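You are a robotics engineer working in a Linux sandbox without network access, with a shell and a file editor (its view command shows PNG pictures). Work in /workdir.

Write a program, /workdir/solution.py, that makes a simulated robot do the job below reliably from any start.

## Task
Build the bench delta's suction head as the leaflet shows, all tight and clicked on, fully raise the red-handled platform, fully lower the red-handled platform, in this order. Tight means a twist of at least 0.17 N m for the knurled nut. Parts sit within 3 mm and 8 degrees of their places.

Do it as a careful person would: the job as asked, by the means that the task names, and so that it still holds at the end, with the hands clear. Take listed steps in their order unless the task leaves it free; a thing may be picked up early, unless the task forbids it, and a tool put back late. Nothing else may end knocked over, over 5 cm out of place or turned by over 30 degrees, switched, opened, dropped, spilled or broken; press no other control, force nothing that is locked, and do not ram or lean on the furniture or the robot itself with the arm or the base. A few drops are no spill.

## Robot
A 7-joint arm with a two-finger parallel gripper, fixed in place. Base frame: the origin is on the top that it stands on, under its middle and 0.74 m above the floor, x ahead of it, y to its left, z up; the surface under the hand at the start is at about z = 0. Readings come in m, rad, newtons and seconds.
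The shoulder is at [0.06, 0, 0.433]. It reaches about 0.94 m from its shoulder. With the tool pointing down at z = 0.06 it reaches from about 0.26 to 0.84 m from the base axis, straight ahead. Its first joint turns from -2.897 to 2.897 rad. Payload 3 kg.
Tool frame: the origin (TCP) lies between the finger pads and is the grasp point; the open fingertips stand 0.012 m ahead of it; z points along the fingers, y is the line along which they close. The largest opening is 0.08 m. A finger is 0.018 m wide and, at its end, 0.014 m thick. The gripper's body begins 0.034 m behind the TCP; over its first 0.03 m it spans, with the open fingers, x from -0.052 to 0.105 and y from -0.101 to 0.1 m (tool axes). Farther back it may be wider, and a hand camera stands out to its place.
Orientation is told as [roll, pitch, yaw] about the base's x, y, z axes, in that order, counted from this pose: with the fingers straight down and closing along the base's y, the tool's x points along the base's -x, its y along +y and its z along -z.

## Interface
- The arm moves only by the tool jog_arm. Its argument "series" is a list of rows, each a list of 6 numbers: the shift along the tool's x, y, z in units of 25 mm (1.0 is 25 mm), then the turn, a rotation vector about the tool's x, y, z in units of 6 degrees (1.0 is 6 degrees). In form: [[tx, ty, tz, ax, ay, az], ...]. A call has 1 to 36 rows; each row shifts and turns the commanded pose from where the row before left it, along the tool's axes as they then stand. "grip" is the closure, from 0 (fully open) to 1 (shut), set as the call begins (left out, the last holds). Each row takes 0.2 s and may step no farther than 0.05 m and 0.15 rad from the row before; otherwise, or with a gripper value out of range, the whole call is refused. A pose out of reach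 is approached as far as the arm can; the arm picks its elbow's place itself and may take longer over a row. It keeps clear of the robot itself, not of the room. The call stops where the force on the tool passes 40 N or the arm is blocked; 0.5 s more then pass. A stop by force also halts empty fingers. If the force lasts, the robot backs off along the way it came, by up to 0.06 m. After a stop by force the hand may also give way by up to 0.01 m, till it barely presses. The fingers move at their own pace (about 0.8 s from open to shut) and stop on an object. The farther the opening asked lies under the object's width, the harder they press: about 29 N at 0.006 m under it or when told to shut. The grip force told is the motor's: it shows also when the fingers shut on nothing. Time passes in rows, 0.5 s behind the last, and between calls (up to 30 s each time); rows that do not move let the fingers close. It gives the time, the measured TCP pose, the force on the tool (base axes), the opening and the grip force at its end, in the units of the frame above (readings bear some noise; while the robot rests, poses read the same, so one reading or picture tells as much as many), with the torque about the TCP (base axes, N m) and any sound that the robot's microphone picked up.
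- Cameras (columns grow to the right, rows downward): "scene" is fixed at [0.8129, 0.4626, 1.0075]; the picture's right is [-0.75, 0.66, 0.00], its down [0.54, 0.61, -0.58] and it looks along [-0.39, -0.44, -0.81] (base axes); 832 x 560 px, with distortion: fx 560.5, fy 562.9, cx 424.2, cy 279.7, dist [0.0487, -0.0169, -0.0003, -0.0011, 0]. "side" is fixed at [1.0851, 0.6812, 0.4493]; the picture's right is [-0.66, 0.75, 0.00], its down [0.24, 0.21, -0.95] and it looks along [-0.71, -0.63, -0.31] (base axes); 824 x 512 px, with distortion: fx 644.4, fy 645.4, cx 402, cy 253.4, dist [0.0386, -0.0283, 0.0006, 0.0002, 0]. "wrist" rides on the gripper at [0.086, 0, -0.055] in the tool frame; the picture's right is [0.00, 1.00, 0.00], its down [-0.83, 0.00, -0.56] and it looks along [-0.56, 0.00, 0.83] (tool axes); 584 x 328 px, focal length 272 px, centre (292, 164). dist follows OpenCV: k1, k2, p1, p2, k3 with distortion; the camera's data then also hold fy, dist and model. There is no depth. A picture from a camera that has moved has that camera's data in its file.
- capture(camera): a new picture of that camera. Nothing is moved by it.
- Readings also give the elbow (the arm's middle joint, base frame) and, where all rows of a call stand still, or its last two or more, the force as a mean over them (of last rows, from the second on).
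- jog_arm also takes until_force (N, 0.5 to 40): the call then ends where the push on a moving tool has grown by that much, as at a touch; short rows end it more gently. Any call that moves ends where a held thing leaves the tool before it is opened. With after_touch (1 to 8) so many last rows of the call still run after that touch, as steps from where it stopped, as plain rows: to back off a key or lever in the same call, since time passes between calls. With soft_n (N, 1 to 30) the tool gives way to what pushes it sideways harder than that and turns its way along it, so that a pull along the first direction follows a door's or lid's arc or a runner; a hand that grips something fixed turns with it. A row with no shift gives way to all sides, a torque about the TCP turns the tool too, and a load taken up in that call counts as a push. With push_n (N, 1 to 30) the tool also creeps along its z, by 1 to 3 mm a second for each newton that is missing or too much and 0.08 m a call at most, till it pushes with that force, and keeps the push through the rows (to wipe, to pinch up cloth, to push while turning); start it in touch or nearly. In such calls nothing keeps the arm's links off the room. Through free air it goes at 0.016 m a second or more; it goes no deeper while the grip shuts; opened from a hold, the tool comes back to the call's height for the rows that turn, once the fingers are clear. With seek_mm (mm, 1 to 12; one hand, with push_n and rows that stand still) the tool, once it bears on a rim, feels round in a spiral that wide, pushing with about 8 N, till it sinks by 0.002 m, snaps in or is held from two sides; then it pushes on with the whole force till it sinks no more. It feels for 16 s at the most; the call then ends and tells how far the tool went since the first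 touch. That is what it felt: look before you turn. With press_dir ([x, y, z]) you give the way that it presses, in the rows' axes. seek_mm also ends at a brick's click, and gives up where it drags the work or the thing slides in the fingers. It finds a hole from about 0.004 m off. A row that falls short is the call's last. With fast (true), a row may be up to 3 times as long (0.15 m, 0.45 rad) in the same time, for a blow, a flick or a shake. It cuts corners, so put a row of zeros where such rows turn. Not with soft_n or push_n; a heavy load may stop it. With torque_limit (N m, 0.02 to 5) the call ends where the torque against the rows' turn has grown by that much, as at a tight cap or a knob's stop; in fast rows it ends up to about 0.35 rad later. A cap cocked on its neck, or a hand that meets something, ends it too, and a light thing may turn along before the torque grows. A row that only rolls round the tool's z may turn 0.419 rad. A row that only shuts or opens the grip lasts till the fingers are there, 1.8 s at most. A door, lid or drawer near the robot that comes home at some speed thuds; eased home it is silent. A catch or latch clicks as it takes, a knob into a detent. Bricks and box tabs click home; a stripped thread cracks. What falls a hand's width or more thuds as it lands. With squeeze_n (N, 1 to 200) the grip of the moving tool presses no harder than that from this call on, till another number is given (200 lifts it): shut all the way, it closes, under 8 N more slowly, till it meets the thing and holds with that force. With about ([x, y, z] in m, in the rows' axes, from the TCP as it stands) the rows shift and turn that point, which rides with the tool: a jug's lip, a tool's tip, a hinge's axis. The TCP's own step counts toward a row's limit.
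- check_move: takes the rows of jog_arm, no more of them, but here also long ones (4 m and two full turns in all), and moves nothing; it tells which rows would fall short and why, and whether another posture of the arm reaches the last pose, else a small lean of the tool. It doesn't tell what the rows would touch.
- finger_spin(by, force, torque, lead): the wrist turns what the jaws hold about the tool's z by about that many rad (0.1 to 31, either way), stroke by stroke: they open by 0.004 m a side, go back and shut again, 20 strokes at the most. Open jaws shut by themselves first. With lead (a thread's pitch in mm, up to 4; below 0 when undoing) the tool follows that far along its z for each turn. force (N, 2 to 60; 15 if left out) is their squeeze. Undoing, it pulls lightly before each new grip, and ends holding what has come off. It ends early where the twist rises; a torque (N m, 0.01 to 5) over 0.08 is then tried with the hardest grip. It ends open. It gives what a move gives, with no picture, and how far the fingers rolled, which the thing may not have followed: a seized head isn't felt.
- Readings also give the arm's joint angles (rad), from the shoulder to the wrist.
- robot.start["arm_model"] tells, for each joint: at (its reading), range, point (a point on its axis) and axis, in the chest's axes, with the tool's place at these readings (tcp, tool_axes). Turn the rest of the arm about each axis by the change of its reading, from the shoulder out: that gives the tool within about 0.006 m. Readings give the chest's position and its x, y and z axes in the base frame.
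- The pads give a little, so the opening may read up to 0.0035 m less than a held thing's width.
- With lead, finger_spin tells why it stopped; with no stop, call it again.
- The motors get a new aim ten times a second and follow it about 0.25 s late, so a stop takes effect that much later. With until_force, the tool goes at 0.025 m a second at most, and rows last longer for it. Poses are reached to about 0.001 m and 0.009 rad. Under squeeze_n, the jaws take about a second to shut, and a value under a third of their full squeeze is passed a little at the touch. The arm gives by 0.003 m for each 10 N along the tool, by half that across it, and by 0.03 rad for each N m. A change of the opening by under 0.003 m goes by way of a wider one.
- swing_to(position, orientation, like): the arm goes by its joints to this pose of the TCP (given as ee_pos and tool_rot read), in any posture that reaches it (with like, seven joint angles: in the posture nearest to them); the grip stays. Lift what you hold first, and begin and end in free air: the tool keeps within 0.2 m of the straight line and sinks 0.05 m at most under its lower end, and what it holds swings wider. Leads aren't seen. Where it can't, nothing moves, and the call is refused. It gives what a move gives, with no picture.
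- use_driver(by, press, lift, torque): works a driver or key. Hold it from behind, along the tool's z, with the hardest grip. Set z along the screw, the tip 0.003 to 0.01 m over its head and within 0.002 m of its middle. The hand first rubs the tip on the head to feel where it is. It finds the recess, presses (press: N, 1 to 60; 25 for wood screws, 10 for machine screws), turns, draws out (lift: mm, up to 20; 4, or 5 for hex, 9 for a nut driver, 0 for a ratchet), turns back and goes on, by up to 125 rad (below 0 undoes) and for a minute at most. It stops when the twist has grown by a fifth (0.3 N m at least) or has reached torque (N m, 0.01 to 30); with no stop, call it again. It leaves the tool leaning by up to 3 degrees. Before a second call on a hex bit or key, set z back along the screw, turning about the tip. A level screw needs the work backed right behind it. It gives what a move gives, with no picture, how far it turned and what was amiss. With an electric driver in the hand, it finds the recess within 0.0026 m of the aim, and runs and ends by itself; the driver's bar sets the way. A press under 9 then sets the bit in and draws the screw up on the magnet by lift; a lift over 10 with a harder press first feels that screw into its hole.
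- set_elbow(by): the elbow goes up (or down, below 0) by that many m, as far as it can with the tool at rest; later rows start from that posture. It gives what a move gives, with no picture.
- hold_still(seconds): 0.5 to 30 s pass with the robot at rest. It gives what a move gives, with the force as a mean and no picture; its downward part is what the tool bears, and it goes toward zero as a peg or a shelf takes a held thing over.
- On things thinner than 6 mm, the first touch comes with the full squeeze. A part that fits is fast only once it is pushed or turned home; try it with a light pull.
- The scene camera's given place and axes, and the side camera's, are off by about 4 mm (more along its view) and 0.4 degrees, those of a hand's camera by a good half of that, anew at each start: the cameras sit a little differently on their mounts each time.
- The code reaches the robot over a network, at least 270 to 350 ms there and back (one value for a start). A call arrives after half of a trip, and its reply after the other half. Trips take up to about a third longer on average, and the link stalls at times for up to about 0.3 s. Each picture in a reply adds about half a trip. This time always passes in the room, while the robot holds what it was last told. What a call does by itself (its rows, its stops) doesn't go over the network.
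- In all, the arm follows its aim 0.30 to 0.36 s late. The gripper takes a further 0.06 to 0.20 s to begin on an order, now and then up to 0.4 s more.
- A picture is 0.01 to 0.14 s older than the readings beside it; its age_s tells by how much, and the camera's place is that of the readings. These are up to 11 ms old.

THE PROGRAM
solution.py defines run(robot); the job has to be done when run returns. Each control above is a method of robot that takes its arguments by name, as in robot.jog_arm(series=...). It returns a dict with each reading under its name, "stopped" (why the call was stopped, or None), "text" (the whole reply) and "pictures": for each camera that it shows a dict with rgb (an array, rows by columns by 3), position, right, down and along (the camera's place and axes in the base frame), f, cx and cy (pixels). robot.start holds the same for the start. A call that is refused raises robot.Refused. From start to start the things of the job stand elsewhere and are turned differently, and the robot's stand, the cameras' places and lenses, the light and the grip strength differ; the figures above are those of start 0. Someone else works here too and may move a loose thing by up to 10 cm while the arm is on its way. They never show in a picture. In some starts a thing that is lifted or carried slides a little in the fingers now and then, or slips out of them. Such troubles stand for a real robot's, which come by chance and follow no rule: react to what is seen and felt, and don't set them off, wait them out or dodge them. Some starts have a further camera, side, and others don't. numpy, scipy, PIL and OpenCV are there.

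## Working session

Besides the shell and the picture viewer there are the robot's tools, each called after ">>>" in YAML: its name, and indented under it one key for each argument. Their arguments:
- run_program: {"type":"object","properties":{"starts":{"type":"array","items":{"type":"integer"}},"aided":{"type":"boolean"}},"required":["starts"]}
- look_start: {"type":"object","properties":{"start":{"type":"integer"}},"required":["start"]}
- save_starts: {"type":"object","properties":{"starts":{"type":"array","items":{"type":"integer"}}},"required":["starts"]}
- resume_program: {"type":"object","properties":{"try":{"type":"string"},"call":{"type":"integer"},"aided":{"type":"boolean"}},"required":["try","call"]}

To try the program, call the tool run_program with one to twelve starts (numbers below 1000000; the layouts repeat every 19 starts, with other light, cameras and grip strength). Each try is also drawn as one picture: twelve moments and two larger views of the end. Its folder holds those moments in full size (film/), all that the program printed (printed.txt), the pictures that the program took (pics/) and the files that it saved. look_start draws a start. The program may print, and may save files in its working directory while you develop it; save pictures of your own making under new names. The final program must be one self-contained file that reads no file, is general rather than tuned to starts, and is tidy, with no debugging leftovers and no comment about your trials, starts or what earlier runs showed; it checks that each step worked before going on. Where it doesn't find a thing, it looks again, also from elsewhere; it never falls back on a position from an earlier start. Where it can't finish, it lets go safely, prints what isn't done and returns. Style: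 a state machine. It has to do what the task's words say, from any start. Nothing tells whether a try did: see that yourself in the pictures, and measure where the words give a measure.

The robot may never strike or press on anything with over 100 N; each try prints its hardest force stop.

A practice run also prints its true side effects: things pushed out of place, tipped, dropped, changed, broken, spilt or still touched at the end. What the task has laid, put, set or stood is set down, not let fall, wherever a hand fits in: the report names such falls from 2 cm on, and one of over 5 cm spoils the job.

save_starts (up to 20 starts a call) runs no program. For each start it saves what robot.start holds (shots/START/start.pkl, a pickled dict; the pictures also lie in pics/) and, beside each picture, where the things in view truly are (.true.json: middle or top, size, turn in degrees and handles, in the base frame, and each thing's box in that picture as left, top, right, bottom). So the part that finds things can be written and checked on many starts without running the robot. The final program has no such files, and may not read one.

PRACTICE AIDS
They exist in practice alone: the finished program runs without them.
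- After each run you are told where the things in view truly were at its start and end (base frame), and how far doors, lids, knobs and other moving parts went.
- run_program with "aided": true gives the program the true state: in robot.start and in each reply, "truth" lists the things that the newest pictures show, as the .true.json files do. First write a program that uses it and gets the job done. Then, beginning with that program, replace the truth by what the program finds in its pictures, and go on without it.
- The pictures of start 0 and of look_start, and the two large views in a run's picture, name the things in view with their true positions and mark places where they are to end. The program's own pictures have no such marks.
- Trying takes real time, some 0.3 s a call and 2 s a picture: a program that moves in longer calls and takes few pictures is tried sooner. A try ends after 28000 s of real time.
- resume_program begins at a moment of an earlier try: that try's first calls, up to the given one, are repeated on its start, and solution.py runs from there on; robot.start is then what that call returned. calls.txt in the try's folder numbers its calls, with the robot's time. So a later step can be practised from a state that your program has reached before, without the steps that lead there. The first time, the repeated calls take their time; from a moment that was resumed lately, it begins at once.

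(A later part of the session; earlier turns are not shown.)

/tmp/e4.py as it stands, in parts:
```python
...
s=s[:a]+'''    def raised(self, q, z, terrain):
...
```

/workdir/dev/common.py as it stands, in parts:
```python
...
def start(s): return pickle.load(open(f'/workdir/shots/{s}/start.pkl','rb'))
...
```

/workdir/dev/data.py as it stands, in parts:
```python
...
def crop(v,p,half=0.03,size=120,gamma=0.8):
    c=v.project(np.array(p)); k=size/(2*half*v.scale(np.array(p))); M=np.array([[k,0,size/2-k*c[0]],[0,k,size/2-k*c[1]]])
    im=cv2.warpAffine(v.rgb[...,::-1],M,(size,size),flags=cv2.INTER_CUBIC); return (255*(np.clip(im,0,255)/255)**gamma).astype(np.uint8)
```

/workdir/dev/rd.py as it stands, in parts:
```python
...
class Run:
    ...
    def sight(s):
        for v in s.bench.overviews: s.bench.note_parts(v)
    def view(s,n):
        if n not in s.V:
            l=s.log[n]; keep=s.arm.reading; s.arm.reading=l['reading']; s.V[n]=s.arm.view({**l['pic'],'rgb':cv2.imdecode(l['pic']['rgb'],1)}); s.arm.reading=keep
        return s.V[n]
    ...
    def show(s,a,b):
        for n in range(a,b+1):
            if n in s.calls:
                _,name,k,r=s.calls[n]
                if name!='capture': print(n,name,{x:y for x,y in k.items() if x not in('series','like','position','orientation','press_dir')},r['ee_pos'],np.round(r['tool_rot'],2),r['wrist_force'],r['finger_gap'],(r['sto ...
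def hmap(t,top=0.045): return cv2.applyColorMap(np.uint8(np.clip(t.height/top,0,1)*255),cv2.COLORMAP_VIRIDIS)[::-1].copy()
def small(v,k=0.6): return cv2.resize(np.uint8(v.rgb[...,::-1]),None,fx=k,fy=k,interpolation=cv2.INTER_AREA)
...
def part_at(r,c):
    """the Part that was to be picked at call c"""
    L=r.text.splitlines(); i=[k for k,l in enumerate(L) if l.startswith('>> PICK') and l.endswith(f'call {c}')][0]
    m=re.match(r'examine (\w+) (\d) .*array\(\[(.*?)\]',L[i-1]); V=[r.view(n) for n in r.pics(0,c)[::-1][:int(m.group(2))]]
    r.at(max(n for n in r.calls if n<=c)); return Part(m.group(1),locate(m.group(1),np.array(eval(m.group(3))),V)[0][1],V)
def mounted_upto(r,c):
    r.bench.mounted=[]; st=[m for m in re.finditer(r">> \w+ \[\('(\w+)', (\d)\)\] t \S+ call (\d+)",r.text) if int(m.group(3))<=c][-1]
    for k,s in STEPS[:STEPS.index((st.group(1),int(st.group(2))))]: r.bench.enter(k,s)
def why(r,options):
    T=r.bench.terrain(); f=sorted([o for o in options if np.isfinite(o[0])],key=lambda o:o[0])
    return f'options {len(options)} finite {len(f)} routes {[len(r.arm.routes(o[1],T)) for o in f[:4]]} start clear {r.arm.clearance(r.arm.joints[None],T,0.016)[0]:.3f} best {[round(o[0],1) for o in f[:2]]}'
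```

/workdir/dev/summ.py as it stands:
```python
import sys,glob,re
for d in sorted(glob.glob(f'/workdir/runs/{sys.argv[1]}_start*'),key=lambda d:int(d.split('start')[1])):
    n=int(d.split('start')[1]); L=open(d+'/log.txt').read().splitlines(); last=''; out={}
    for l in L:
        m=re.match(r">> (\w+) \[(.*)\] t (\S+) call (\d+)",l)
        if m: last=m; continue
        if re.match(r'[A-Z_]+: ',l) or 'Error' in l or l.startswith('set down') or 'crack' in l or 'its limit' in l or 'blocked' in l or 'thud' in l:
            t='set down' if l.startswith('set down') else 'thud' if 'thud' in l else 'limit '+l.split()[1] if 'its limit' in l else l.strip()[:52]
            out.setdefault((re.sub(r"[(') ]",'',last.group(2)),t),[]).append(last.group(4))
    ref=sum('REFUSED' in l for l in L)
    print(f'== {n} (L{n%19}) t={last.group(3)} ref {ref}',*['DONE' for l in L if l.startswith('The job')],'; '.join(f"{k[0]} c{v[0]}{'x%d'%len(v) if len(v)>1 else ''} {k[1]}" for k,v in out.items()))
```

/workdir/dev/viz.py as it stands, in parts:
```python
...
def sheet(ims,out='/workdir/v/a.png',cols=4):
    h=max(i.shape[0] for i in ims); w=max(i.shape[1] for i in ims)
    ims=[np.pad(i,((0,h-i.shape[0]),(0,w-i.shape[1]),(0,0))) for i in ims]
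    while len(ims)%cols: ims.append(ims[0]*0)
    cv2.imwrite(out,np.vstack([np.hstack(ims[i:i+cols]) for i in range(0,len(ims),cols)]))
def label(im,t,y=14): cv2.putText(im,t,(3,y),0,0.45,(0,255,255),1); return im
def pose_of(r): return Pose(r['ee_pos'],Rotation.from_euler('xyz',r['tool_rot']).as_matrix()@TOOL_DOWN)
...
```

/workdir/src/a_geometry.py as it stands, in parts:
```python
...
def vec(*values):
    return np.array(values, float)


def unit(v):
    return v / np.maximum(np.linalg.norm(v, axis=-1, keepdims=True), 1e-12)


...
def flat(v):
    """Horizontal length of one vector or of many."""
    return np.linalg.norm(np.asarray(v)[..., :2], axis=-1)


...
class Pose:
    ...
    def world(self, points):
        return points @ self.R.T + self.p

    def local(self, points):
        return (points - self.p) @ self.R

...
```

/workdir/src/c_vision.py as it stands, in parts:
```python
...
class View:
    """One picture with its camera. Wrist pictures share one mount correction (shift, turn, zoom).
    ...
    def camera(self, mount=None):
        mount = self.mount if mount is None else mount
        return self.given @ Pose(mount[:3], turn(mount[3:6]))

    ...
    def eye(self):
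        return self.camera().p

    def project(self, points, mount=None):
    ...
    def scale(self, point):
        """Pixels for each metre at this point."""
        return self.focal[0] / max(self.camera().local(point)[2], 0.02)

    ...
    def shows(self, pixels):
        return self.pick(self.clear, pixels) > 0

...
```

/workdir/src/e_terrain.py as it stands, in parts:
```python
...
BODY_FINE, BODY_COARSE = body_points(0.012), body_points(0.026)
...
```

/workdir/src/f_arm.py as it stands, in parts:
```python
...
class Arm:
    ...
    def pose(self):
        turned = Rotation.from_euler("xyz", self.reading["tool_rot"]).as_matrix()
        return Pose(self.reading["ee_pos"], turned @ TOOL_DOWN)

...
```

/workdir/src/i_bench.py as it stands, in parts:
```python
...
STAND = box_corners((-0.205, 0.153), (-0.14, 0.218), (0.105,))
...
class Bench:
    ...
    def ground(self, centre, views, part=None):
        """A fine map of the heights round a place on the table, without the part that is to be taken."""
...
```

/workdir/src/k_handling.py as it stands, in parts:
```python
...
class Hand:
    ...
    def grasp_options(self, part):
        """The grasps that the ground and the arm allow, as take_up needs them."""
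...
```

```bash
cd /workdir; python dev/summ.py 022; cat dev/common.py dev/viz.py dev/data.py | head -80; grep -n "" runs/022_start37/log.txt | sed -n '/call 28[0-9]/,$p' | cut -c1-220 | head -60
```

```text
== 21 (L2) t=2136.8 ref 7 DONE filter,2 c179 set down; nut,1 c300 MOUNT: the part slipped out of the fingers; nut,2 c471 TIGHTEN: the nut is not tight on its seat
== 24 (L5) t=2237.7 ref 0 DONE filter,2 c167x2 set down; cup,2 c583 set down
== 25 (L6) t=2306.0 ref 0 DONE nut,2 c319 set down; nut,2 c337 PICK: the nut is no longer where it was; muffler,3 c395x3 set down
== 26 (L7) t=2484.6 ref 3 DONE filter,1 c140 set down; cup,2 c450x2 set down
== 28 (L9) t=3009.8 ref 32 nut,3 c201 PICK: no free way to the next place; nut,3 c208x2 PICK: the fingers met something beside the part
== 30 (L11) t=3014.8 ref 0 nut,2 c299x2 PICK: no free way to the next place; nut,2 c602 SET_DOWN: the part slipped out of the fingers
== 31 (L12) t=1751.7 ref 3 DONE nut,0 c234 TIGHTEN: the nut is not tight on its seat; nut,2 c316 TIGHTEN: the nut is not tight on its seat
== 32 (L13) t=1840.8 ref 1 DONE 
== 33 (L14) t=1823.7 ref 0 DONE cup,2 c423 set down
== 34 (L15) t=566.9 ref 0 filter,1 c124 PICK: no free way to the next place; filter,2 c174x8 PICK: no free way to the next place
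== 36 (L17) t=2100.7 ref 4 DONE nut,3 c201 TIGHTEN: the nut is not tight on its seat; nut,0 c246x2 TIGHTEN: the nut is not tight on its seat
== 37 (L18) t=3000.8 ref 1 filter,1 c132 limit jog_arm; nut,2 c297 PICK: no free way to the next place
import sys,pickle,json,glob,time; sys.path.insert(0,'/workdir/dev')
from viz import *
np.set_printoptions(precision=3,suppress=True,linewidth=170)
def start(s): return pickle.load(open(f'/workdir/shots/{s}/start.pkl','rb'))
def truth(s):
    T={}
    for f in glob.glob(f'/workdir/shots/{s}/pics/*.true.json')+glob.glob(f'/workdir/shots/{s}/*.true.json'):
        j=json.load(open(f)); j=j if isinstance(j,list) else j.get('things',j)
        for t in j: T[(t['name'],tuple(t['centre']))]=t
    return list(T.values())
def true_platform(T):
    d=[t for t in T if 'delta' in t['name']][0]
    return Pose([*d['centre'][:2],0.138],turn_z(np.radians(d['yaw']-90)))
import sys; sys.path.insert(0,'/workdir/src')
from c_vision import *
def draw(view,items,z=3,crop=None,gamma=0.8):
    im=np.clip(view.rgb[...,::-1],0,255); im=(255*(im/255)**gamma).astype(np.uint8)
    im=cv2.resize(im,None,fx=z,fy=z,interpolation=cv2.INTER_CUBIC); allp=[]
    for sh,pose in items:
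        _,px,_=view.trace(sh,pose); allp.append(px)
        for p,s in zip(px,view.shows(px)):
            if abs(p).max()<5000: cv2.circle(im,tuple(int(round(v)) for v in (p+0.5)*z-0.5),1,(0,255,0) if s else (0,0,255),-1)
    if crop:
        a=np.concatenate(allp); c=(a.min(0)+a.max(0))/2*z; im=cv2.getRectSubPix(im,crop,(float(c[0]),float(c[1])))
    return im
def sheet(ims,out='/workdir/v/a.png',cols=4):
    h=max(i.shape[0] for i in ims); w=max(i.shape[1] for i in ims)
    ims=[np.pad(i,((0,h-i.shape[0]),(0,w-i.shape[1]),(0,0))) for i in ims]
    while len(ims)%cols: ims.append(ims[0]*0)
    cv2.imwrite(out,np.vstack([np.hstack(ims[i:i+cols]) for i in range(0,len(ims),cols)]))
def label(im,t,y=14): cv2.putText(im,t,(3,y),0,0.45,(0,255,255),1); return im
def pose_of(r): return Pose(r['ee_pos'],Rotation.from_euler('xyz',r['tool_rot']).as_matrix()@TOOL_DOWN)
def logview(L,mount): return View(L,mount,pose_of(L['reading']),L['reading']['finger_gap'])
def fmt(p): return f"{np.round(p.p*1000,2)} rv {np.round(np.degrees(rotvec_of(p.R)),2)}"
import sys; sys.path.insert(0,'/workdir/dev')
from fake import *
KIND={'star gasket':'gasket','star manifold':'manifold','brass filter':'filter','blue ejector':'ejector','knurled nut':'nut','small suction cup':'cup','white muffler':'muffler'}
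def runs(pat='015'): return sorted(glob.glob(f'/workdir/runs/{pat}_start*/data.pkl'),key=lambda f:int(f.split('start')[1].split('/')[0]))
class Data:
    def __init__(s,f):
        s.n=int(f.split('start')[1].split('/')[0]); d=s.d=pickle.load(open(f,'rb'))
        class R: start=d['start']
        s.arm=Arm(R); s.arm.mount[:]=d['mount']; s.bench=Bench(); s.bench.platform=Pose(*d['platform']); s.bench.leaflet=Pose(*d['leaflet']); s.bench.surveyed=True
        s.log=d['log']
        for l in s.log:
            s.arm.reading=l['reading']; l['view']=s.arm.view(l['pic'])
        s.survey=[l['view'] for l in s.log if l['tag']=='survey']; s.cal=[l['view'] for l in s.log if l['tag']=='cal']
        s.pairs=[]
        for a,b in zip(s.log,s.log[1:]):
            if a['tag'][0]=='A' and b['tag'][0]=='B':
                name=a['tag'][2:].rsplit(' ',1)[0]; t=min([u for u in b['truth'] if u['name']==name],key=lambda u:flat(np.array(u['centre'])-b['target']))
                s.pairs.append((KIND[name],t,a['view'],b['view']))
        P=d['start']['pictures']; s.fixed=[View(P[c]) for c in ('scene','side') if c in P]
        for v in s.fixed[:1]+s.survey: s.bench.note_table(v)
def crop(v,p,half=0.03,size=120,gamma=0.8):
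    c=v.project(np.array(p)); k=size/(2*half*v.scale(np.array(p))); M=np.array([[k,0,size/2-k*c[0]],[0,k,size/2-k*c[1]]])
    im=cv2.warpAffine(v.rgb[...,::-1],M,(size,size),flags=cv2.INTER_CUBIC); return (255*(np.clip(im,0,255)/255)**gamma).astype(np.uint8)
132:>> FETCH [('nut', 2)] t 1204.6 call 284
133:examine nut 1 [(0.55, array([0.4416, 0.1366, 0.0087]), 22)]
134:examine nut 2 [(0.39, array([0.4405, 0.1373, 0.0152]), 26)]
135:>> FETCH [('nut', 2)] t 1214.7 call 289
136:examine nut 1 [(0.87, array([0.4938, 0.1846, 0.006 ]), 16)]
137:examine nut 2 [(0.64, array([0.4921, 0.184 , 0.0067]), 0)]
138:examine nut 3 [(0.66, array([0.4921, 0.1841, 0.0065]), 0)]
139:examine nut 4 [(0.8, array([0.4922, 0.1827, 0.0076]), 15)]
140:>> PICK [('nut', 2)] t 1240.2 call 297
141:PICK: no free way to the next place
142:>> FETCH [('nut', 2)] t 1240.2 call 297
143:examine nut 1 [(0.3, array([ 0.2348, -0.4668,  0.0195]), 90)]
144:>> FETCH [('nut', 2)] t 1253.9 call 301
145:examine nut 1 [(0.12, array([0.3932, 0.0658, 0.0155]), 85)]
146:>> FETCH [('nut', 2)] t 1261.8 call 305
147:examine nut 1 [(0.16, array([ 0.4031, -0.2965,  0.0071]), 0)]
148:>> FETCH [('nut', 2)] t 1267.9 call 308
149:examine nut 1 [(0.27, array([ 0.2379, -0.4648,  0.0157]), 86)]
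150:>> FETCH [('nut', 2)] t 1271.2 call 310
151:examine nut 1 [(0.3, array([ 0.0375, -0.4184,  0.0115]), 85)]
152:>> FETCH [('nut', 2)] t 1276.4 call 312
153:examine nut 1 [(0.1, array([0.4202, 0.2617, 0.0091]), 35)]
154:>> FETCH [('nut', 2)] t 1283.5 call 315
155:examine nut 1 [(0.15, array([0.3937, 0.0221, 0.0156]), 85)]
156:>> FETCH [('nut', 2)] t 1287.4 call 317
157:examine nut 1 [(0.1, array([0.5332, 0.2415, 0.021 ]), 77)]
158:>> FETCH [('nut', 2)] t 1291.5 call 319
159:examine nut 1 [(0.36, array([0.4649, 0.4229, 0.0157]), 74)]
160:>> FETCH [('nut', 2)] t 1295.0 call 321
161:examine nut 1 [(0.53, array([ 0.3107, -0.4614,  0.0201]), 18)]
162:examine nut 2 [(0.43, array([ 0.3104, -0.4621,  0.0168]), 33)]
163:examine nut 3 [(0.42, array([ 0.3098, -0.4614,  0.0171]), 31)]
164:examine nut 4 [(0.41, array([ 0.3097, -0.4614,  0.0172]), 29)]
165:>> FETCH [('nut', 2)] t 1323.0 call 330
166:>> FETCH [('nut', 2)] t 1323.0 call 330
167:examine nut 1 [(0.11, array([0.5344, 0.2354, 0.0115]), 72)]
168:>> FETCH [('nut', 2)] t 1336.0 call 334
169:examine nut 1 [(0.43, array([ 0.0653, -0.545 ,  0.0091]), 43)]
170:examine nut 2 [(0.28, array([ 0.0853, -0.5533,  0.0166]), 84)]
171:>> FETCH [('nut', 2)] t 1356.3 call 340
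172:examine nut 1 [(0.13, array([0.5267, 0.2482, 0.0117]), 80)]
173:>> FETCH [('nut', 2)] t 1365.7 call 343
174:examine nut 1 [(0.54, array([ 0.4449, -0.4738,  0.0196]), 15)]
175:examine nut 2 [(0.44, array([ 0.4446, -0.4748,  0.0165]), 33)]
176:examine nut 3 [(0.42, array([ 0.4441, -0.4742,  0.0168]), 31)]
177:examine nut 4 [(0.41, array([ 0.4441, -0.4743,  0.017 ]), 31)]
178:>> FETCH [('nut', 2)] t 1393.3 call 352
179:examine nut 1 [(0.25, array([ 0.4261, -0.2657,  0.0083]), 29)]
180:>> FETCH [('nut', 2)] t 1404.6 call 354
181:examine nut 1 [(0.48, array([ 0.4293, -0.2765,  0.0161]), 83)]
182:examine nut 2 [(0.26, array([ 0.431 , -0.2653,  0.0096]), 41)]
183:>> FETCH [('nut', 2)] t 1416.0 call 359
184:examine nut 1 [(0.16, array([ 0.4698, -0.1383,  0.0112]), 79)]
185:>> FETCH [('nut', 2)] t 1425.7 call 363
186:examine nut 1 [(0.1, array([ 0.3881, -0.1769,  0.0151]), 81)]
187:>> FETCH [('nut', 2)] t 1431.6 call 366
188:examine nut 1 [(0.32, array([ 0.3552, -0.2965,  0.0115]), 90)]
189:>> FETCH [('nut', 2)] t 1436.7 call 369
190:examine nut 1 [(0.48, array([ 0.4248, -0.2781,  0.0156]), 83)]
191:examine nut 2 [(0.38, array([ 0.4284, -0.2746,  0.0212]), 82)]
```

```bash
cd /workdir; cat > dev/t43.py <<'E'
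from rd import *
from data import crop
ims=[]
for name,c in (('022_start37',297),('022_start30',299)):
    r=Run(name); r.sight(); mounted_upto(r,c); p=part_at(r,c)
    print(name,p.pose.p,np.degrees(p.pose.tilt),p.standing,r.bench.level)
    for v in p.views: ims.append(crop(v,p.pose.p,0.04,300))
    g=r.bench.ground(p.pose.p,p.views+r.bench.overviews,p)
    im=hmap(g)[60:140,60:140]; ims.append(cv2.resize(im,(300,300),interpolation=cv2.INTER_NEAREST))
    O=r.hand.grasp_options(p); print(why(r,O))
    print(r.d.keys()); 
sheet(ims,cols=5)
E
python dev/t43.py
```

```text
022_start37 [0.4923 0.1828 0.0076] 15.161828505986932 False -0.0012166595416318593
options 0 finite 0 routes [] start clear 0.020 best []
dict_keys(['start', 'log', 'calls', 'mount', 'platform', 'leaflet'])
022_start30 [0.4775 0.2599 0.0109] 47.156881807588434 False 4.142798381542856e-05
options 0 finite 0 routes [] start clear 0.025 best []
dict_keys(['start', 'log', 'calls', 'mount', 'platform', 'leaflet'])
```

View /workdir/v/a.png

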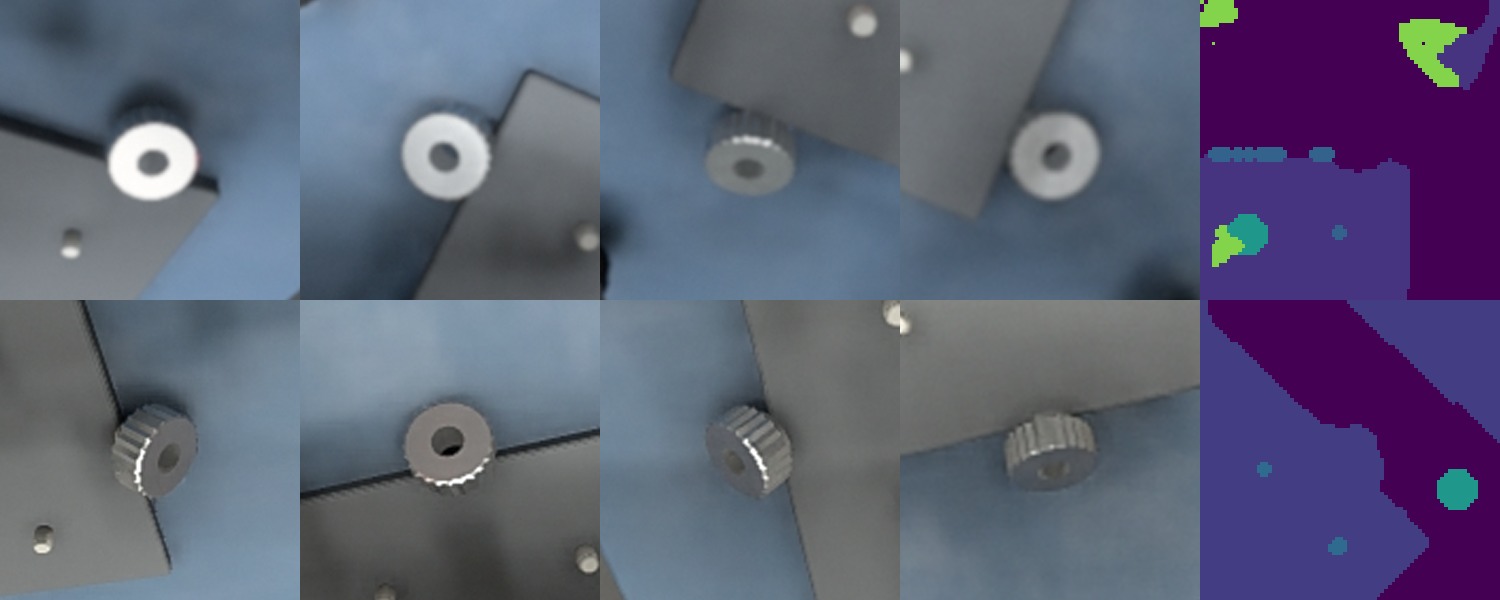

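```bash
cd /workdir; cat > dev/t44.py <<'E'
from rd import *
from data import crop
ims=[]
for name,c in (('022_start34',174),('022_start28',208)):
    r=Run(name); r.sight(); mounted_upto(r,c); p=part_at(r,c)
    print(name,p.pose.p,np.degrees(p.pose.tilt),p.standing,r.bench.level, r.arm.kin.shoulder)
    for v in p.views[:2]: 
        im=small(v,1.0)
        px=v.project(np.vstack([STAND])); 
        for q in px: cv2.circle(im,tuple(int(x) for x in q),3,(0,0,255),-1)
        ims.append(im)
    O=r.hand.grasp_options(p); print(why(r,O))
    if '28' in name: r.show(200,222)
sheet(ims,cols=2)
E
python dev/t44.py; grep -n "REFUSED" runs/022_start28/log.txt | head -5 | cut -c1-300; sed -n '/call 201$/,/call 230/p' runs/022_start28/log.txt | grep -v REFUSED | cut -c1-200 | head -30
```

```text
022_start34 [0.1719 0.1416 0.0061] 0.0 True -0.0013864885948363936 [ 0.0601 -0.      0.433 ]
options 0 finite 0 routes [] start clear 0.036 best []
022_start28 [0.2819 0.0988 0.0138] 0.0 True -0.000354670709205418 [ 0.06  -0.     0.433]
options 17 finite 17 routes [11, 11, 13, 13] start clear 0.036 best [1.0, 1.0]
200 swing_to {} [0.1748, 0.2525, 0.1152] [ 0.   -0.   -2.48] [0.8, -0.4, 0.9] 0.0296  
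202 swing_to {} [0.2937, 0.0979, 0.2501] [ 0.    0.39 -0.1 ] [-0.6, 0.5, -0.1] 0.0296  
203 swing_to {} [0.2944, 0.098, 0.1447] [-0.    0.39 -0.1 ] [0.4, 0.0, 0.1] 0.0296  
205 jog_arm {'until_force': 15} [0.2939, 0.0982, 0.1621] [-0.    0.39 -0.1 ] [1.2, 0.8, 0.1] 0.0296  
206 swing_to {} [0.3826, 0.1354, 0.1623] [-0.    0.39 -0.1 ] [-1.4, -0.5, -0.4] 0.0296  
207 swing_to {} [0.2862, 0.1027, 0.0902] [ 0.  -0.  -2.2] [-0.3, 0.6, -0.6] 0.0296  
209 swing_to {} [0.2818, 0.099, 0.0843] [ 0.  -0.  -2.1] [0.1, 0.1, -0.9] 0.0296  
210 jog_arm {'grip': 0.5650000000000001} [0.2817, 0.099, 0.0842] [-0.  -0.  -2.1] [-0.3, 0.5, 0.4] 0.0344  
211 jog_arm {'until_force': 6} [0.2814, 0.0989, 0.0725] [-0.  -0.  -2.1] [-0.4, -0.4, 0.1] 0.0344  
213 jog_arm {'until_force': 5} [0.2815, 0.1, 0.0402] [-0.  -0.  -2.1] [0.0, 0.5, -0.2] 0.0344  
214 jog_arm {} [0.2815, 0.0998, 0.0402] [-0.  -0.  -2.1] [0.7, 0.7, -0.8] 0.0344  
215 jog_arm {} [0.2818, 0.0984, 0.0391] [-0.  -0.  -2.1] [-0.3, -0.4, 0.0] 0.0344  
216 jog_arm {} [0.281, 0.0986, 0.0409] [ 0.    0.   -2.09] [-0.8, -0.4, -0.7] 0.0344  
217 jog_arm {'until_force': 4} [0.282, 0.0981, 0.0272] [ 0.    0.   -2.09] [1.1, 0.0, 0.8] 0.0342 stopped in row 6: the force on the tool changed by as much a 
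218 jog_arm {'until_force': 15} [0.2808, 0.0985, 0.0836] [ 0.    0.   -2.09] [-0.3, -0.4, 0.6] 0.0346  
219 swing_to {} [0.2939, 0.0976, 0.2502] [ 0.    0.39 -0.1 ] [-0.5, 0.0, -0.3] 0.0346  
220 swing_to {} [0.2943, 0.098, 0.1448] [-0.    0.38 -0.1 ] [0.5, -0.5, 0.0] 0.0346  
222 swing_to {} [0.2943, 0.0978, 0.2501] [ 0.    0.38 -0.1 ] [0.0, -0.2, -0.1] 0.0346  
9:   REFUSED swing_to it found no way there; nothing moved
10:   REFUSED swing_to it found no way there; nothing moved
23:   REFUSED swing_to it found no way there; nothing moved
24:   REFUSED swing_to it found no way there; nothing moved
49:   REFUSED swing_to it found no way there; nothing moved
>> PICK [('nut', 3)] t 441.9 call 201
PICK: no free way to the next place
>> FETCH [('nut', 3)] t 441.9 call 201
examine nut 1 [(0.98, array([0.2839, 0.0989, 0.0117]), 15)]
examine nut 2 [(0.83, array([0.2819, 0.0988, 0.0138]), 0)]
>> PICK [('nut', 3)] t 463.8 call 208
hover 0.66 [-0.2  0.   0. ] lean 0 opening 0.012 tips 0.0108
PICK: the fingers met something beside the part
>> FETCH [('nut', 3)] t 480.7 call 217
examine nut 1 [(0.98, array([0.2844, 0.0992, 0.0093]), 15)]
examine nut 2 [(0.77, array([0.2818, 0.0992, 0.0139]), 0)]
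>> PICK [('nut', 3)] t 497.9 call 224
hover 0.71 [ 0.2 -0.   0. ] lean 0 opening 0.012 tips 0.011
PICK: the fingers met something beside the part
>> FETCH [('nut', 3)] t 516.9 call 233
examine nut 1 [(0.99, array([0.2843, 0.0983, 0.0089]), 15)]
examine nut 2 [(0.78, array([0.2818, 0.0988, 0.0137]), 0)]
>> PICK [('nut', 3)] t 535.4 call 241
hover 0.61 [-0.2  0.1  0. ] lean 5 opening 0.012 tips 0.015
>> MOUNT [('nut', 3)] t 559.0 call 251
in hand [0.75 0.72] [(array([-0.1, -0. , -0.7]), 0.5), (array([-0.1, -0. , -0.8]), 1.9)]
platform [0.89 0.81] [array([0.1, 0.4]), array([0. , 0.4])]
  mount sunk 19.1 of 20.0 aside [ 0.3 -0.3] False [1.0, 0.1, 0.0]
  mount sunk 19.1 of 20.0 aside [ 0.3 -0.3] False [1.0, 0.1, 0.0]
>> CHECK [('nut', 3)] t 581.0 call 264
over seat [0.36 0.31 0.34 0.43 0.62 0.63 0.63 0.53 0.42] 7.7
>> TIGHTEN [('nut', 3)] t 581.0 call 265
spin {'stopped': None, 'ee_pos': [0.26, -0.185, 0.1883], 'tool_rot': [-0.007, -0.004, 1.053], 'fingers rolled': 18.326, 'strokes': 7}
spin {'stopped': None, 'ee_pos': [0.2596, -0.1853, 0.1848], 'tool_rot': [-0.014, 0.005, 1.058], 'fingers rolled': 15.708, 'strokes': 6}
spin {'stopped': None, 'ee_pos': [0.26, -0.1852, 0.1828], 'tool_rot': [0.026, 0.002, -2.667], 'fingers rolled': 10.001, 'strokes': 5}
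```

View /workdir/v/a.png

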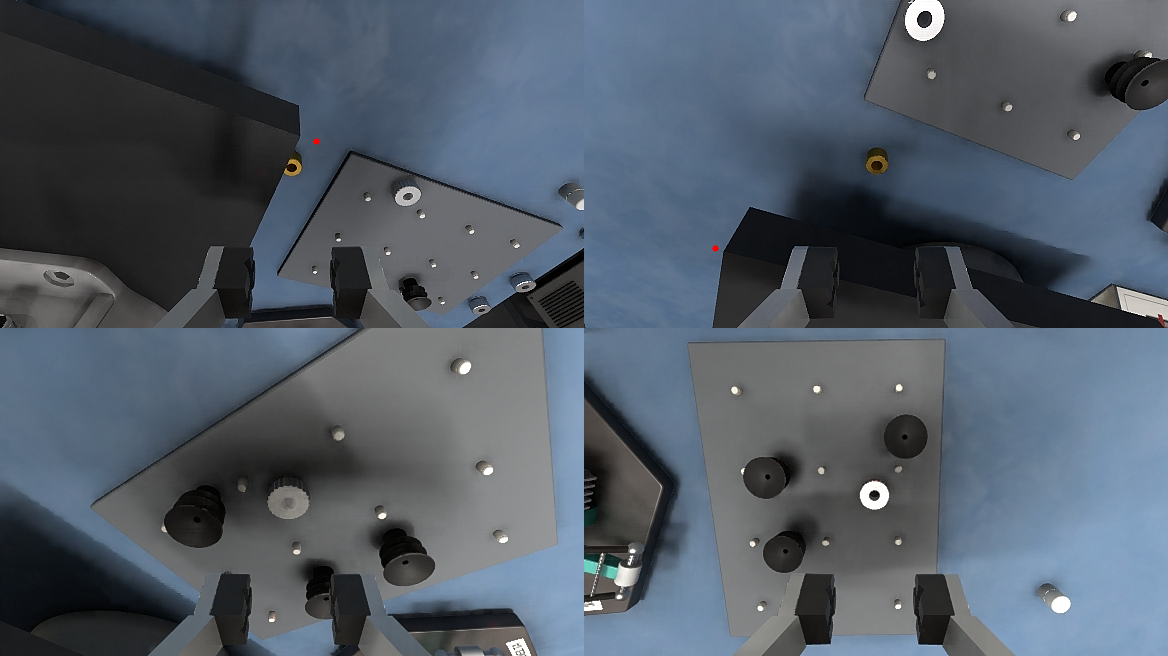

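```bash
cd /workdir; sed -n 1,140p src/c_vision.py; cat src/a_geometry.py | sed -n 1,98p
```

```text
from b_shapes import *  #dev

# -------------------------------------------------------------------- vision

CAMERA_IN_TOOL = vec(0.086, 0.0, -0.055)
CAMERA_LOOK = vec(-0.562, 0.0, 0.827)


def box_corners(x, y, z):
    return np.array([[a, b, c] for a in x for b in y for c in z], float)


def finger_corners(gap, side):
    """Corners of a fingertip and of the shank behind it, in the tool frame."""
    g = gap / 2
    tip = box_corners((-0.0095, 0.0095), (g - 0.0005, g + 0.0145), (-0.013, 0.0125))
    shank = np.vstack([box_corners((-0.010, 0.010), (g + 0.004, g + 0.018), (-0.010,)),
                       box_corners((-0.012, 0.012), (g + 0.008, g + 0.030), (-0.036,))])
    return tip * vec(1, side, 1), shank * vec(1, side, 1)


def tones(rgb):
    """Brightness, blue over red, and green over both, on a log scale."""
    return np.log(rgb + 8) @ np.array([[1 / 3, -1, -0.5], [1 / 3, 0, 1], [1 / 3, 1, -0.5]], np.float32)


def colour_cast(rgb):
    """The tones of grey in a picture that shows much of the room."""
    tone = tones(cv2.GaussianBlur(rgb, (0, 0), 1.2)).reshape(-1, 3)
    grey = np.abs(tone[:, 1] - np.percentile(tone[:, 1], 20)) < 0.1
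    return np.median(tone[grey], axis=0) * vec(0, 1, 1)


def is_table(tone):
    return (np.abs(tone[..., 1] - 0.44) < 0.22) & (np.abs(tone[..., 2]) < 0.08)


def coloured(kind, tone):
    """Where the tones are those of this kind of part."""
    light, blue, green = np.moveaxis(tone, -1, 0)
    grey = (np.abs(blue) < 0.2) & (np.abs(green) < 0.08)
    return {"gasket": (blue < -0.6) & (np.abs(green) < 0.13),
            "manifold": (blue > 0.2) & (green > 0.14),
            "ejector": (blue > 0.33) & (green < -0.045) | (blue > 0.7) & (green < 0.05),
            "filter": (blue < -0.35) & (green > 0.13),
            "nut": grey & (light > -0.6),
            "cup": grey & (light < -0.6),
            "grey": grey}.get(kind, grey & (light > 0))


class View:
    """One picture with its camera. Wrist pictures share one mount correction (shift, turn, zoom).

    Less cast, its tones are zero for a grey that is as bright as the table.
    """

    def __init__(self, picture, mount=None, tool=None, gap=0.0, cast=None):
        self.rgb = np.asarray(picture["rgb"], np.float32)
        self.cast = colour_cast(self.rgb) if cast is None else cast
        tone = tones(self.rgb[::4, ::4]) - self.cast
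        table = is_table(tone)
        self.cast = self.cast + vec(np.median(tone[table if table.sum() > 50 else ...][..., 0]), 0, 0)
        self.size = np.array(self.rgb.shape[1::-1])
        u, _, v = np.linalg.svd(np.column_stack([picture[k] for k in ("right", "down", "along")]))
        self.given = Pose(picture["position"], u @ v)
        self.focal = vec(picture["f"], picture.get("fy") or picture["f"])
        self.centre = vec(picture["cx"], picture["cy"]) - 0.5
        dist = picture.get("dist")
        self.dist = np.zeros(5) if dist is None else np.array(dist, float)
        self.mount = np.zeros(7) if mount is None else mount
        self.tool = tool
        self.clear = np.zeros(self.rgb.shape[:2], np.uint8)
        self.clear[3:-3, 3:-3] = 1
        if tool is not None:
            self.clear = self.clear_of([tool.world(piece) for side in (-1, 1) for piece in finger_corners(gap, side)])
        self.fields = {}

    def camera(self, mount=None):
        mount = self.mount if mount is None else mount
        return self.given @ Pose(mount[:3], turn(mount[3:6]))

    @property
    def eye(self):
        return self.camera().p

    def project(self, points, mount=None):
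        mount = self.mount if mount is None else mount
        q = self.camera(mount).local(points)
        xy = np.clip(q[..., :2] / np.maximum(q[..., 2:], 1e-4), -50, 50)
        if self.dist.any():
            k1, k2, p1, p2, k3 = self.dist
            x, y = xy[..., 0], xy[..., 1]
            r2 = np.minimum(x * x + y * y, 1.6)
            radial = 1 + r2 * (k1 + r2 * (k2 + r2 * k3))
            xy = np.stack([x * radial + 2 * p1 * x * y + p2 * (r2 + 2 * x * x),
                           y * radial + 2 * p2 * x * y + p1 * (r2 + 2 * y * y)], axis=-1)
        return xy * self.focal * (1 + mount[6]) + self.centre

    def on_level(self, pixels, z):
        """Where the rays through these pixels meet the height z."""
        xy = (np.asarray(pixels, float) - self.centre) / (self.focal * (1 + self.mount[6]))
        xy = cv2.undistortPoints(xy.reshape(-1, 1, 2), np.eye(3), self.dist).reshape(xy.shape)
        camera = self.camera()
        rays = np.concatenate([xy, np.ones_like(xy[..., :1])], axis=-1) @ camera.R.T
        return camera.p + rays * (z - camera.p[2]) / np.minimum(rays[..., 2:], -1e-3)

    def scale(self, point):
        """Pixels for each metre at this point."""
        return self.focal[0] / max(self.camera().local(point)[2], 0.02)

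    def clear_of(self, bodies):
        """The pixels that neither the fingers nor these bodies hide."""
        clear = self.clear.copy()
        for points in bodies:
            hull = cv2.convexHull(np.round(self.project(points)).astype(np.int32))
            cv2.fillConvexPoly(clear, hull, 0)
            cv2.polylines(clear, [hull], True, 0, 2)
        return clear

    def without(self, bodies):
        """The same picture, with what these bodies hide left out."""
        view = copy.copy(self)
        view.clear, view.fields = self.clear_of(bodies), {}
        return view

    def pick(self, image, pixels):
        index = np.clip(np.round(pixels).astype(int), 0, self.size - 1)
        return image[index[..., 1], index[..., 0]]

    def shows(self, pixels):
        return self.pick(self.clear, pixels) > 0

    def colours(self, pixels):
        grid = pixels.reshape(-1, pixels.shape[-2], 2).astype(np.float32)
        values = cv2.remap(self.rgb, grid, None, cv2.INTER_LINEAR, borderMode=cv2.BORDER_REPLICATE)
        return values.reshape(pixels.shape[:-1] + (3,))

    def tones_at(self, points):
        """The tones that the picture has at a grid of points, and which of them it shows."""
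        pixels = self.project(points)
import copy
import enum
import itertools

import cv2
import numpy as np
from scipy.spatial.transform import Rotation
note = print  #dev

# ------------------------------------------------------------------ geometry

UP = np.array([0.0, 0.0, 1.0])
TOOL_DOWN = np.diag([-1.0, 1.0, -1.0])


def vec(*values):
    return np.array(values, float)


def unit(v):
    return v / np.maximum(np.linalg.norm(v, axis=-1, keepdims=True), 1e-12)


def turn(rotvec):
    return cv2.Rodrigues(np.asarray(rotvec, float))[0]


def turn_z(angle):
    return turn(UP * angle)


def rotvec_of(matrix):
    return Rotation.from_matrix(matrix).as_rotvec()


def heading(angle):
    return vec(np.cos(angle), np.sin(angle), 0.0)


def bearing(v):
    return float(np.arctan2(v[1], v[0]))


def wrap(angle, period=2 * np.pi):
    return (angle + period / 2) % period - period / 2


def flat(v):
    """Horizontal length of one vector or of many."""
    return np.linalg.norm(np.asarray(v)[..., :2], axis=-1)


def angle_between(a, b):
    return float(np.arccos(np.clip(unit(a) @ unit(b), -1, 1)))


def turn_onto(a, b):
    """The shortest rotation that takes direction a to direction b."""
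    axis = np.cross(a, b)
    if np.linalg.norm(axis) < 1e-9:
        axis = np.cross(a, vec(0.6, 0.8, 0.0) if abs(a[2]) > 0.5 else UP)
    return turn(unit(axis) * angle_between(a, b))


def tool_axes(yaw, lean=0.0):
    """Fingers down, the camera looking towards yaw; lean swings the fingers that way."""
    return turn_z(yaw) @ turn(vec(0, -lean, 0)) @ TOOL_DOWN


class Pose:
    """A rigid placement: position p and axes R."""

    def __init__(self, p, R=None):
        self.p = np.array(p, float)
        self.R = np.eye(3) if R is None else np.array(R, float)

    def __matmul__(self, other):
        return Pose(self.p + self.R @ other.p, self.R @ other.R)

    def inverse(self):
        return Pose(-self.R.T @ self.p, self.R.T)

    def world(self, points):
        return points @ self.R.T + self.p

    def local(self, points):
        return (points - self.p) @ self.R

    def shifted(self, shift):
        return Pose(self.p + shift, self.R)

    @property
    def axis(self):
        return self.R[:, 2]

    @property
    def tilt(self):
        return angle_between(self.axis, UP)
```

```bash
cd /workdir; cat > dev/t45.py <<'E'
from rd import *
from data import crop
import sys
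C=vec(0.145,0.21,0.085)
ims=[]
for n in (34,28,30,21,24,37):
    r=Run(f'022_start{n}')
    S=[]
    for k in r.log:
        rd=r.log[k]['reading']
        if flat(np.array(rd['ee_pos'])-C)<0.3 and len(S)<40:
            v=r.view(k); q=v.camera().local(C)
            if q[2]>0.05 and v.shows(v.project(C)) and 30<v.project(C)[0]<550 and 30<v.project(C)[1]<300 and v.eye[0]>0.16: S.append((q[2],k,v))
    S.sort(key=lambda s:s[0])
    for d,k,v in S[:3]:
        half,size=0.045,300
        im=crop(v,C,half,size,0.55); c=v.project(C); kk=size/(2*half*v.scale(C))
        for z,col in ((0.10,(0,0,255)),(0.07,(0,255,0))):
            for P in (np.linspace(vec(0.145,0.21,z),vec(0.145,0.1,z),23),np.linspace(vec(0.145,0.21,z),vec(0.05,0.21,z),20)):
                for p in (v.project(P)-c)*kk+size/2: cv2.circle(im,(int(p[0]),int(p[1])),1,col,-1)
        ims.append(label(im,f'{n} {k} eye {np.round(v.eye,2)}'))
sheet(ims,cols=6)
E
python dev/t45.py
```

```text
(no output)
```

View /workdir/v/a.png

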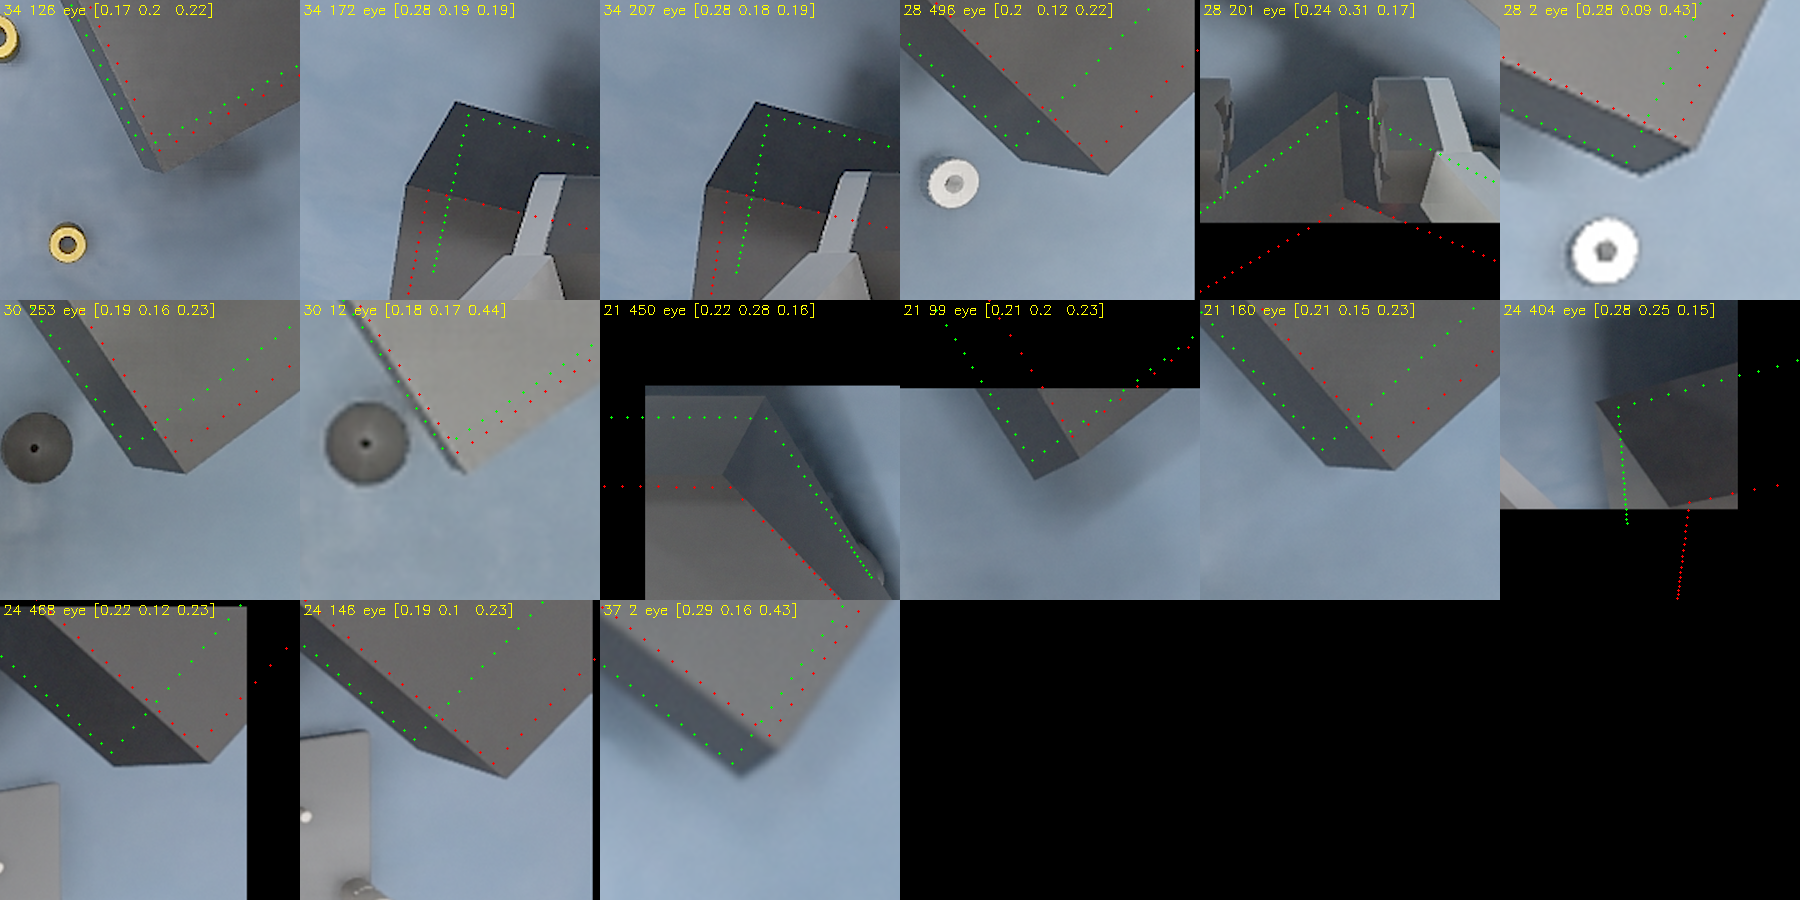

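```bash
cd /workdir; cat > dev/t46.py <<'E'
from rd import *
from scipy.optimize import least_squares
C=vec(0.145,0.21,0.085)
obs={(34,126):((162,172),(143,167)),(34,172):((107,184),(156,102)),(28,496):((208,175),(121,159)),(30,253):((185,173),(134,166)),(21,450):((123,175),(165,96)),(21,160):((194,170),(127,165)),(24,468):((210,162),(114,166)),(24,146):((205,178),(117,149)),(28,201):((145,199),(138,93))}
R={n:Run(f'022_start{n}') for n in (34,28,30,21,24)}
def res(x):
    out=[]
    for (n,k),(a,b) in obs.items():
        v=R[n].view(k); c=v.project(C); kk=300/(0.09*v.scale(C))
        for z,o in ((x[2],a),(x[3],b)): out+=list((v.project(vec(x[0],x[1],z))-c)*kk+150-o)
    return np.array(out)
s=least_squares(res,[.148,.215,.1,.07]); print(s.x,np.round(s.fun,1))
E
python dev/t46.py
cat > dev/t47.py <<'E'
from rd import *
from data import crop
ims=[]
for n in range(0,38):
    S=start(n); P=S['pictures']; tool=pose_of(S)
    for c in ('side','scene'):
        if c in P:
            v=View(P[c]); d=unit(tool.p-v.eye)
            ims.append((-abs(d@tool.R[:,1]),np.linalg.norm(tool.p-v.eye),n,c,v,tool))
ims.sort(key=lambda x:x[0]); out=[]
for a,dist,n,c,v,tool in ims[:6]:
    C=tool.world(vec(0.02,0,-0.06)); half,size=0.13,600
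    im=crop(v,C,half,size,0.6); cc=v.project(C); kk=size/(2*half*v.scale(C))
    B=BODY_FINE[np.abs(BODY_FINE[:,1])<0.03]
    for p in (v.project(tool.world(B))-cc)*kk+size/2: cv2.circle(im,(int(p[0]),int(p[1])),1,(0,0,255),-1)
    out.append(label(im,f'{n} {c} {a:.2f} {dist:.2f}'))
sheet(out,cols=3)
E
python dev/t47.py
```

```text
[0.1467 0.2154 0.1013 0.0679] [ 2.   0.   0.7 -1.1 -0.8  2.1 -1.2  0.6 -3.8 -1.4 -2.2 -0.1 -1.8 -1.1 -2.5 -1.9 -2.2  0.8 -1.5  1.8 -0.1 -0.8 -1.3 -0.3  0.7  1.7  0.5  1.1  0.9  2.7  0.9  2.2 -1.1 -1.4 -1.3 -0.8]
```

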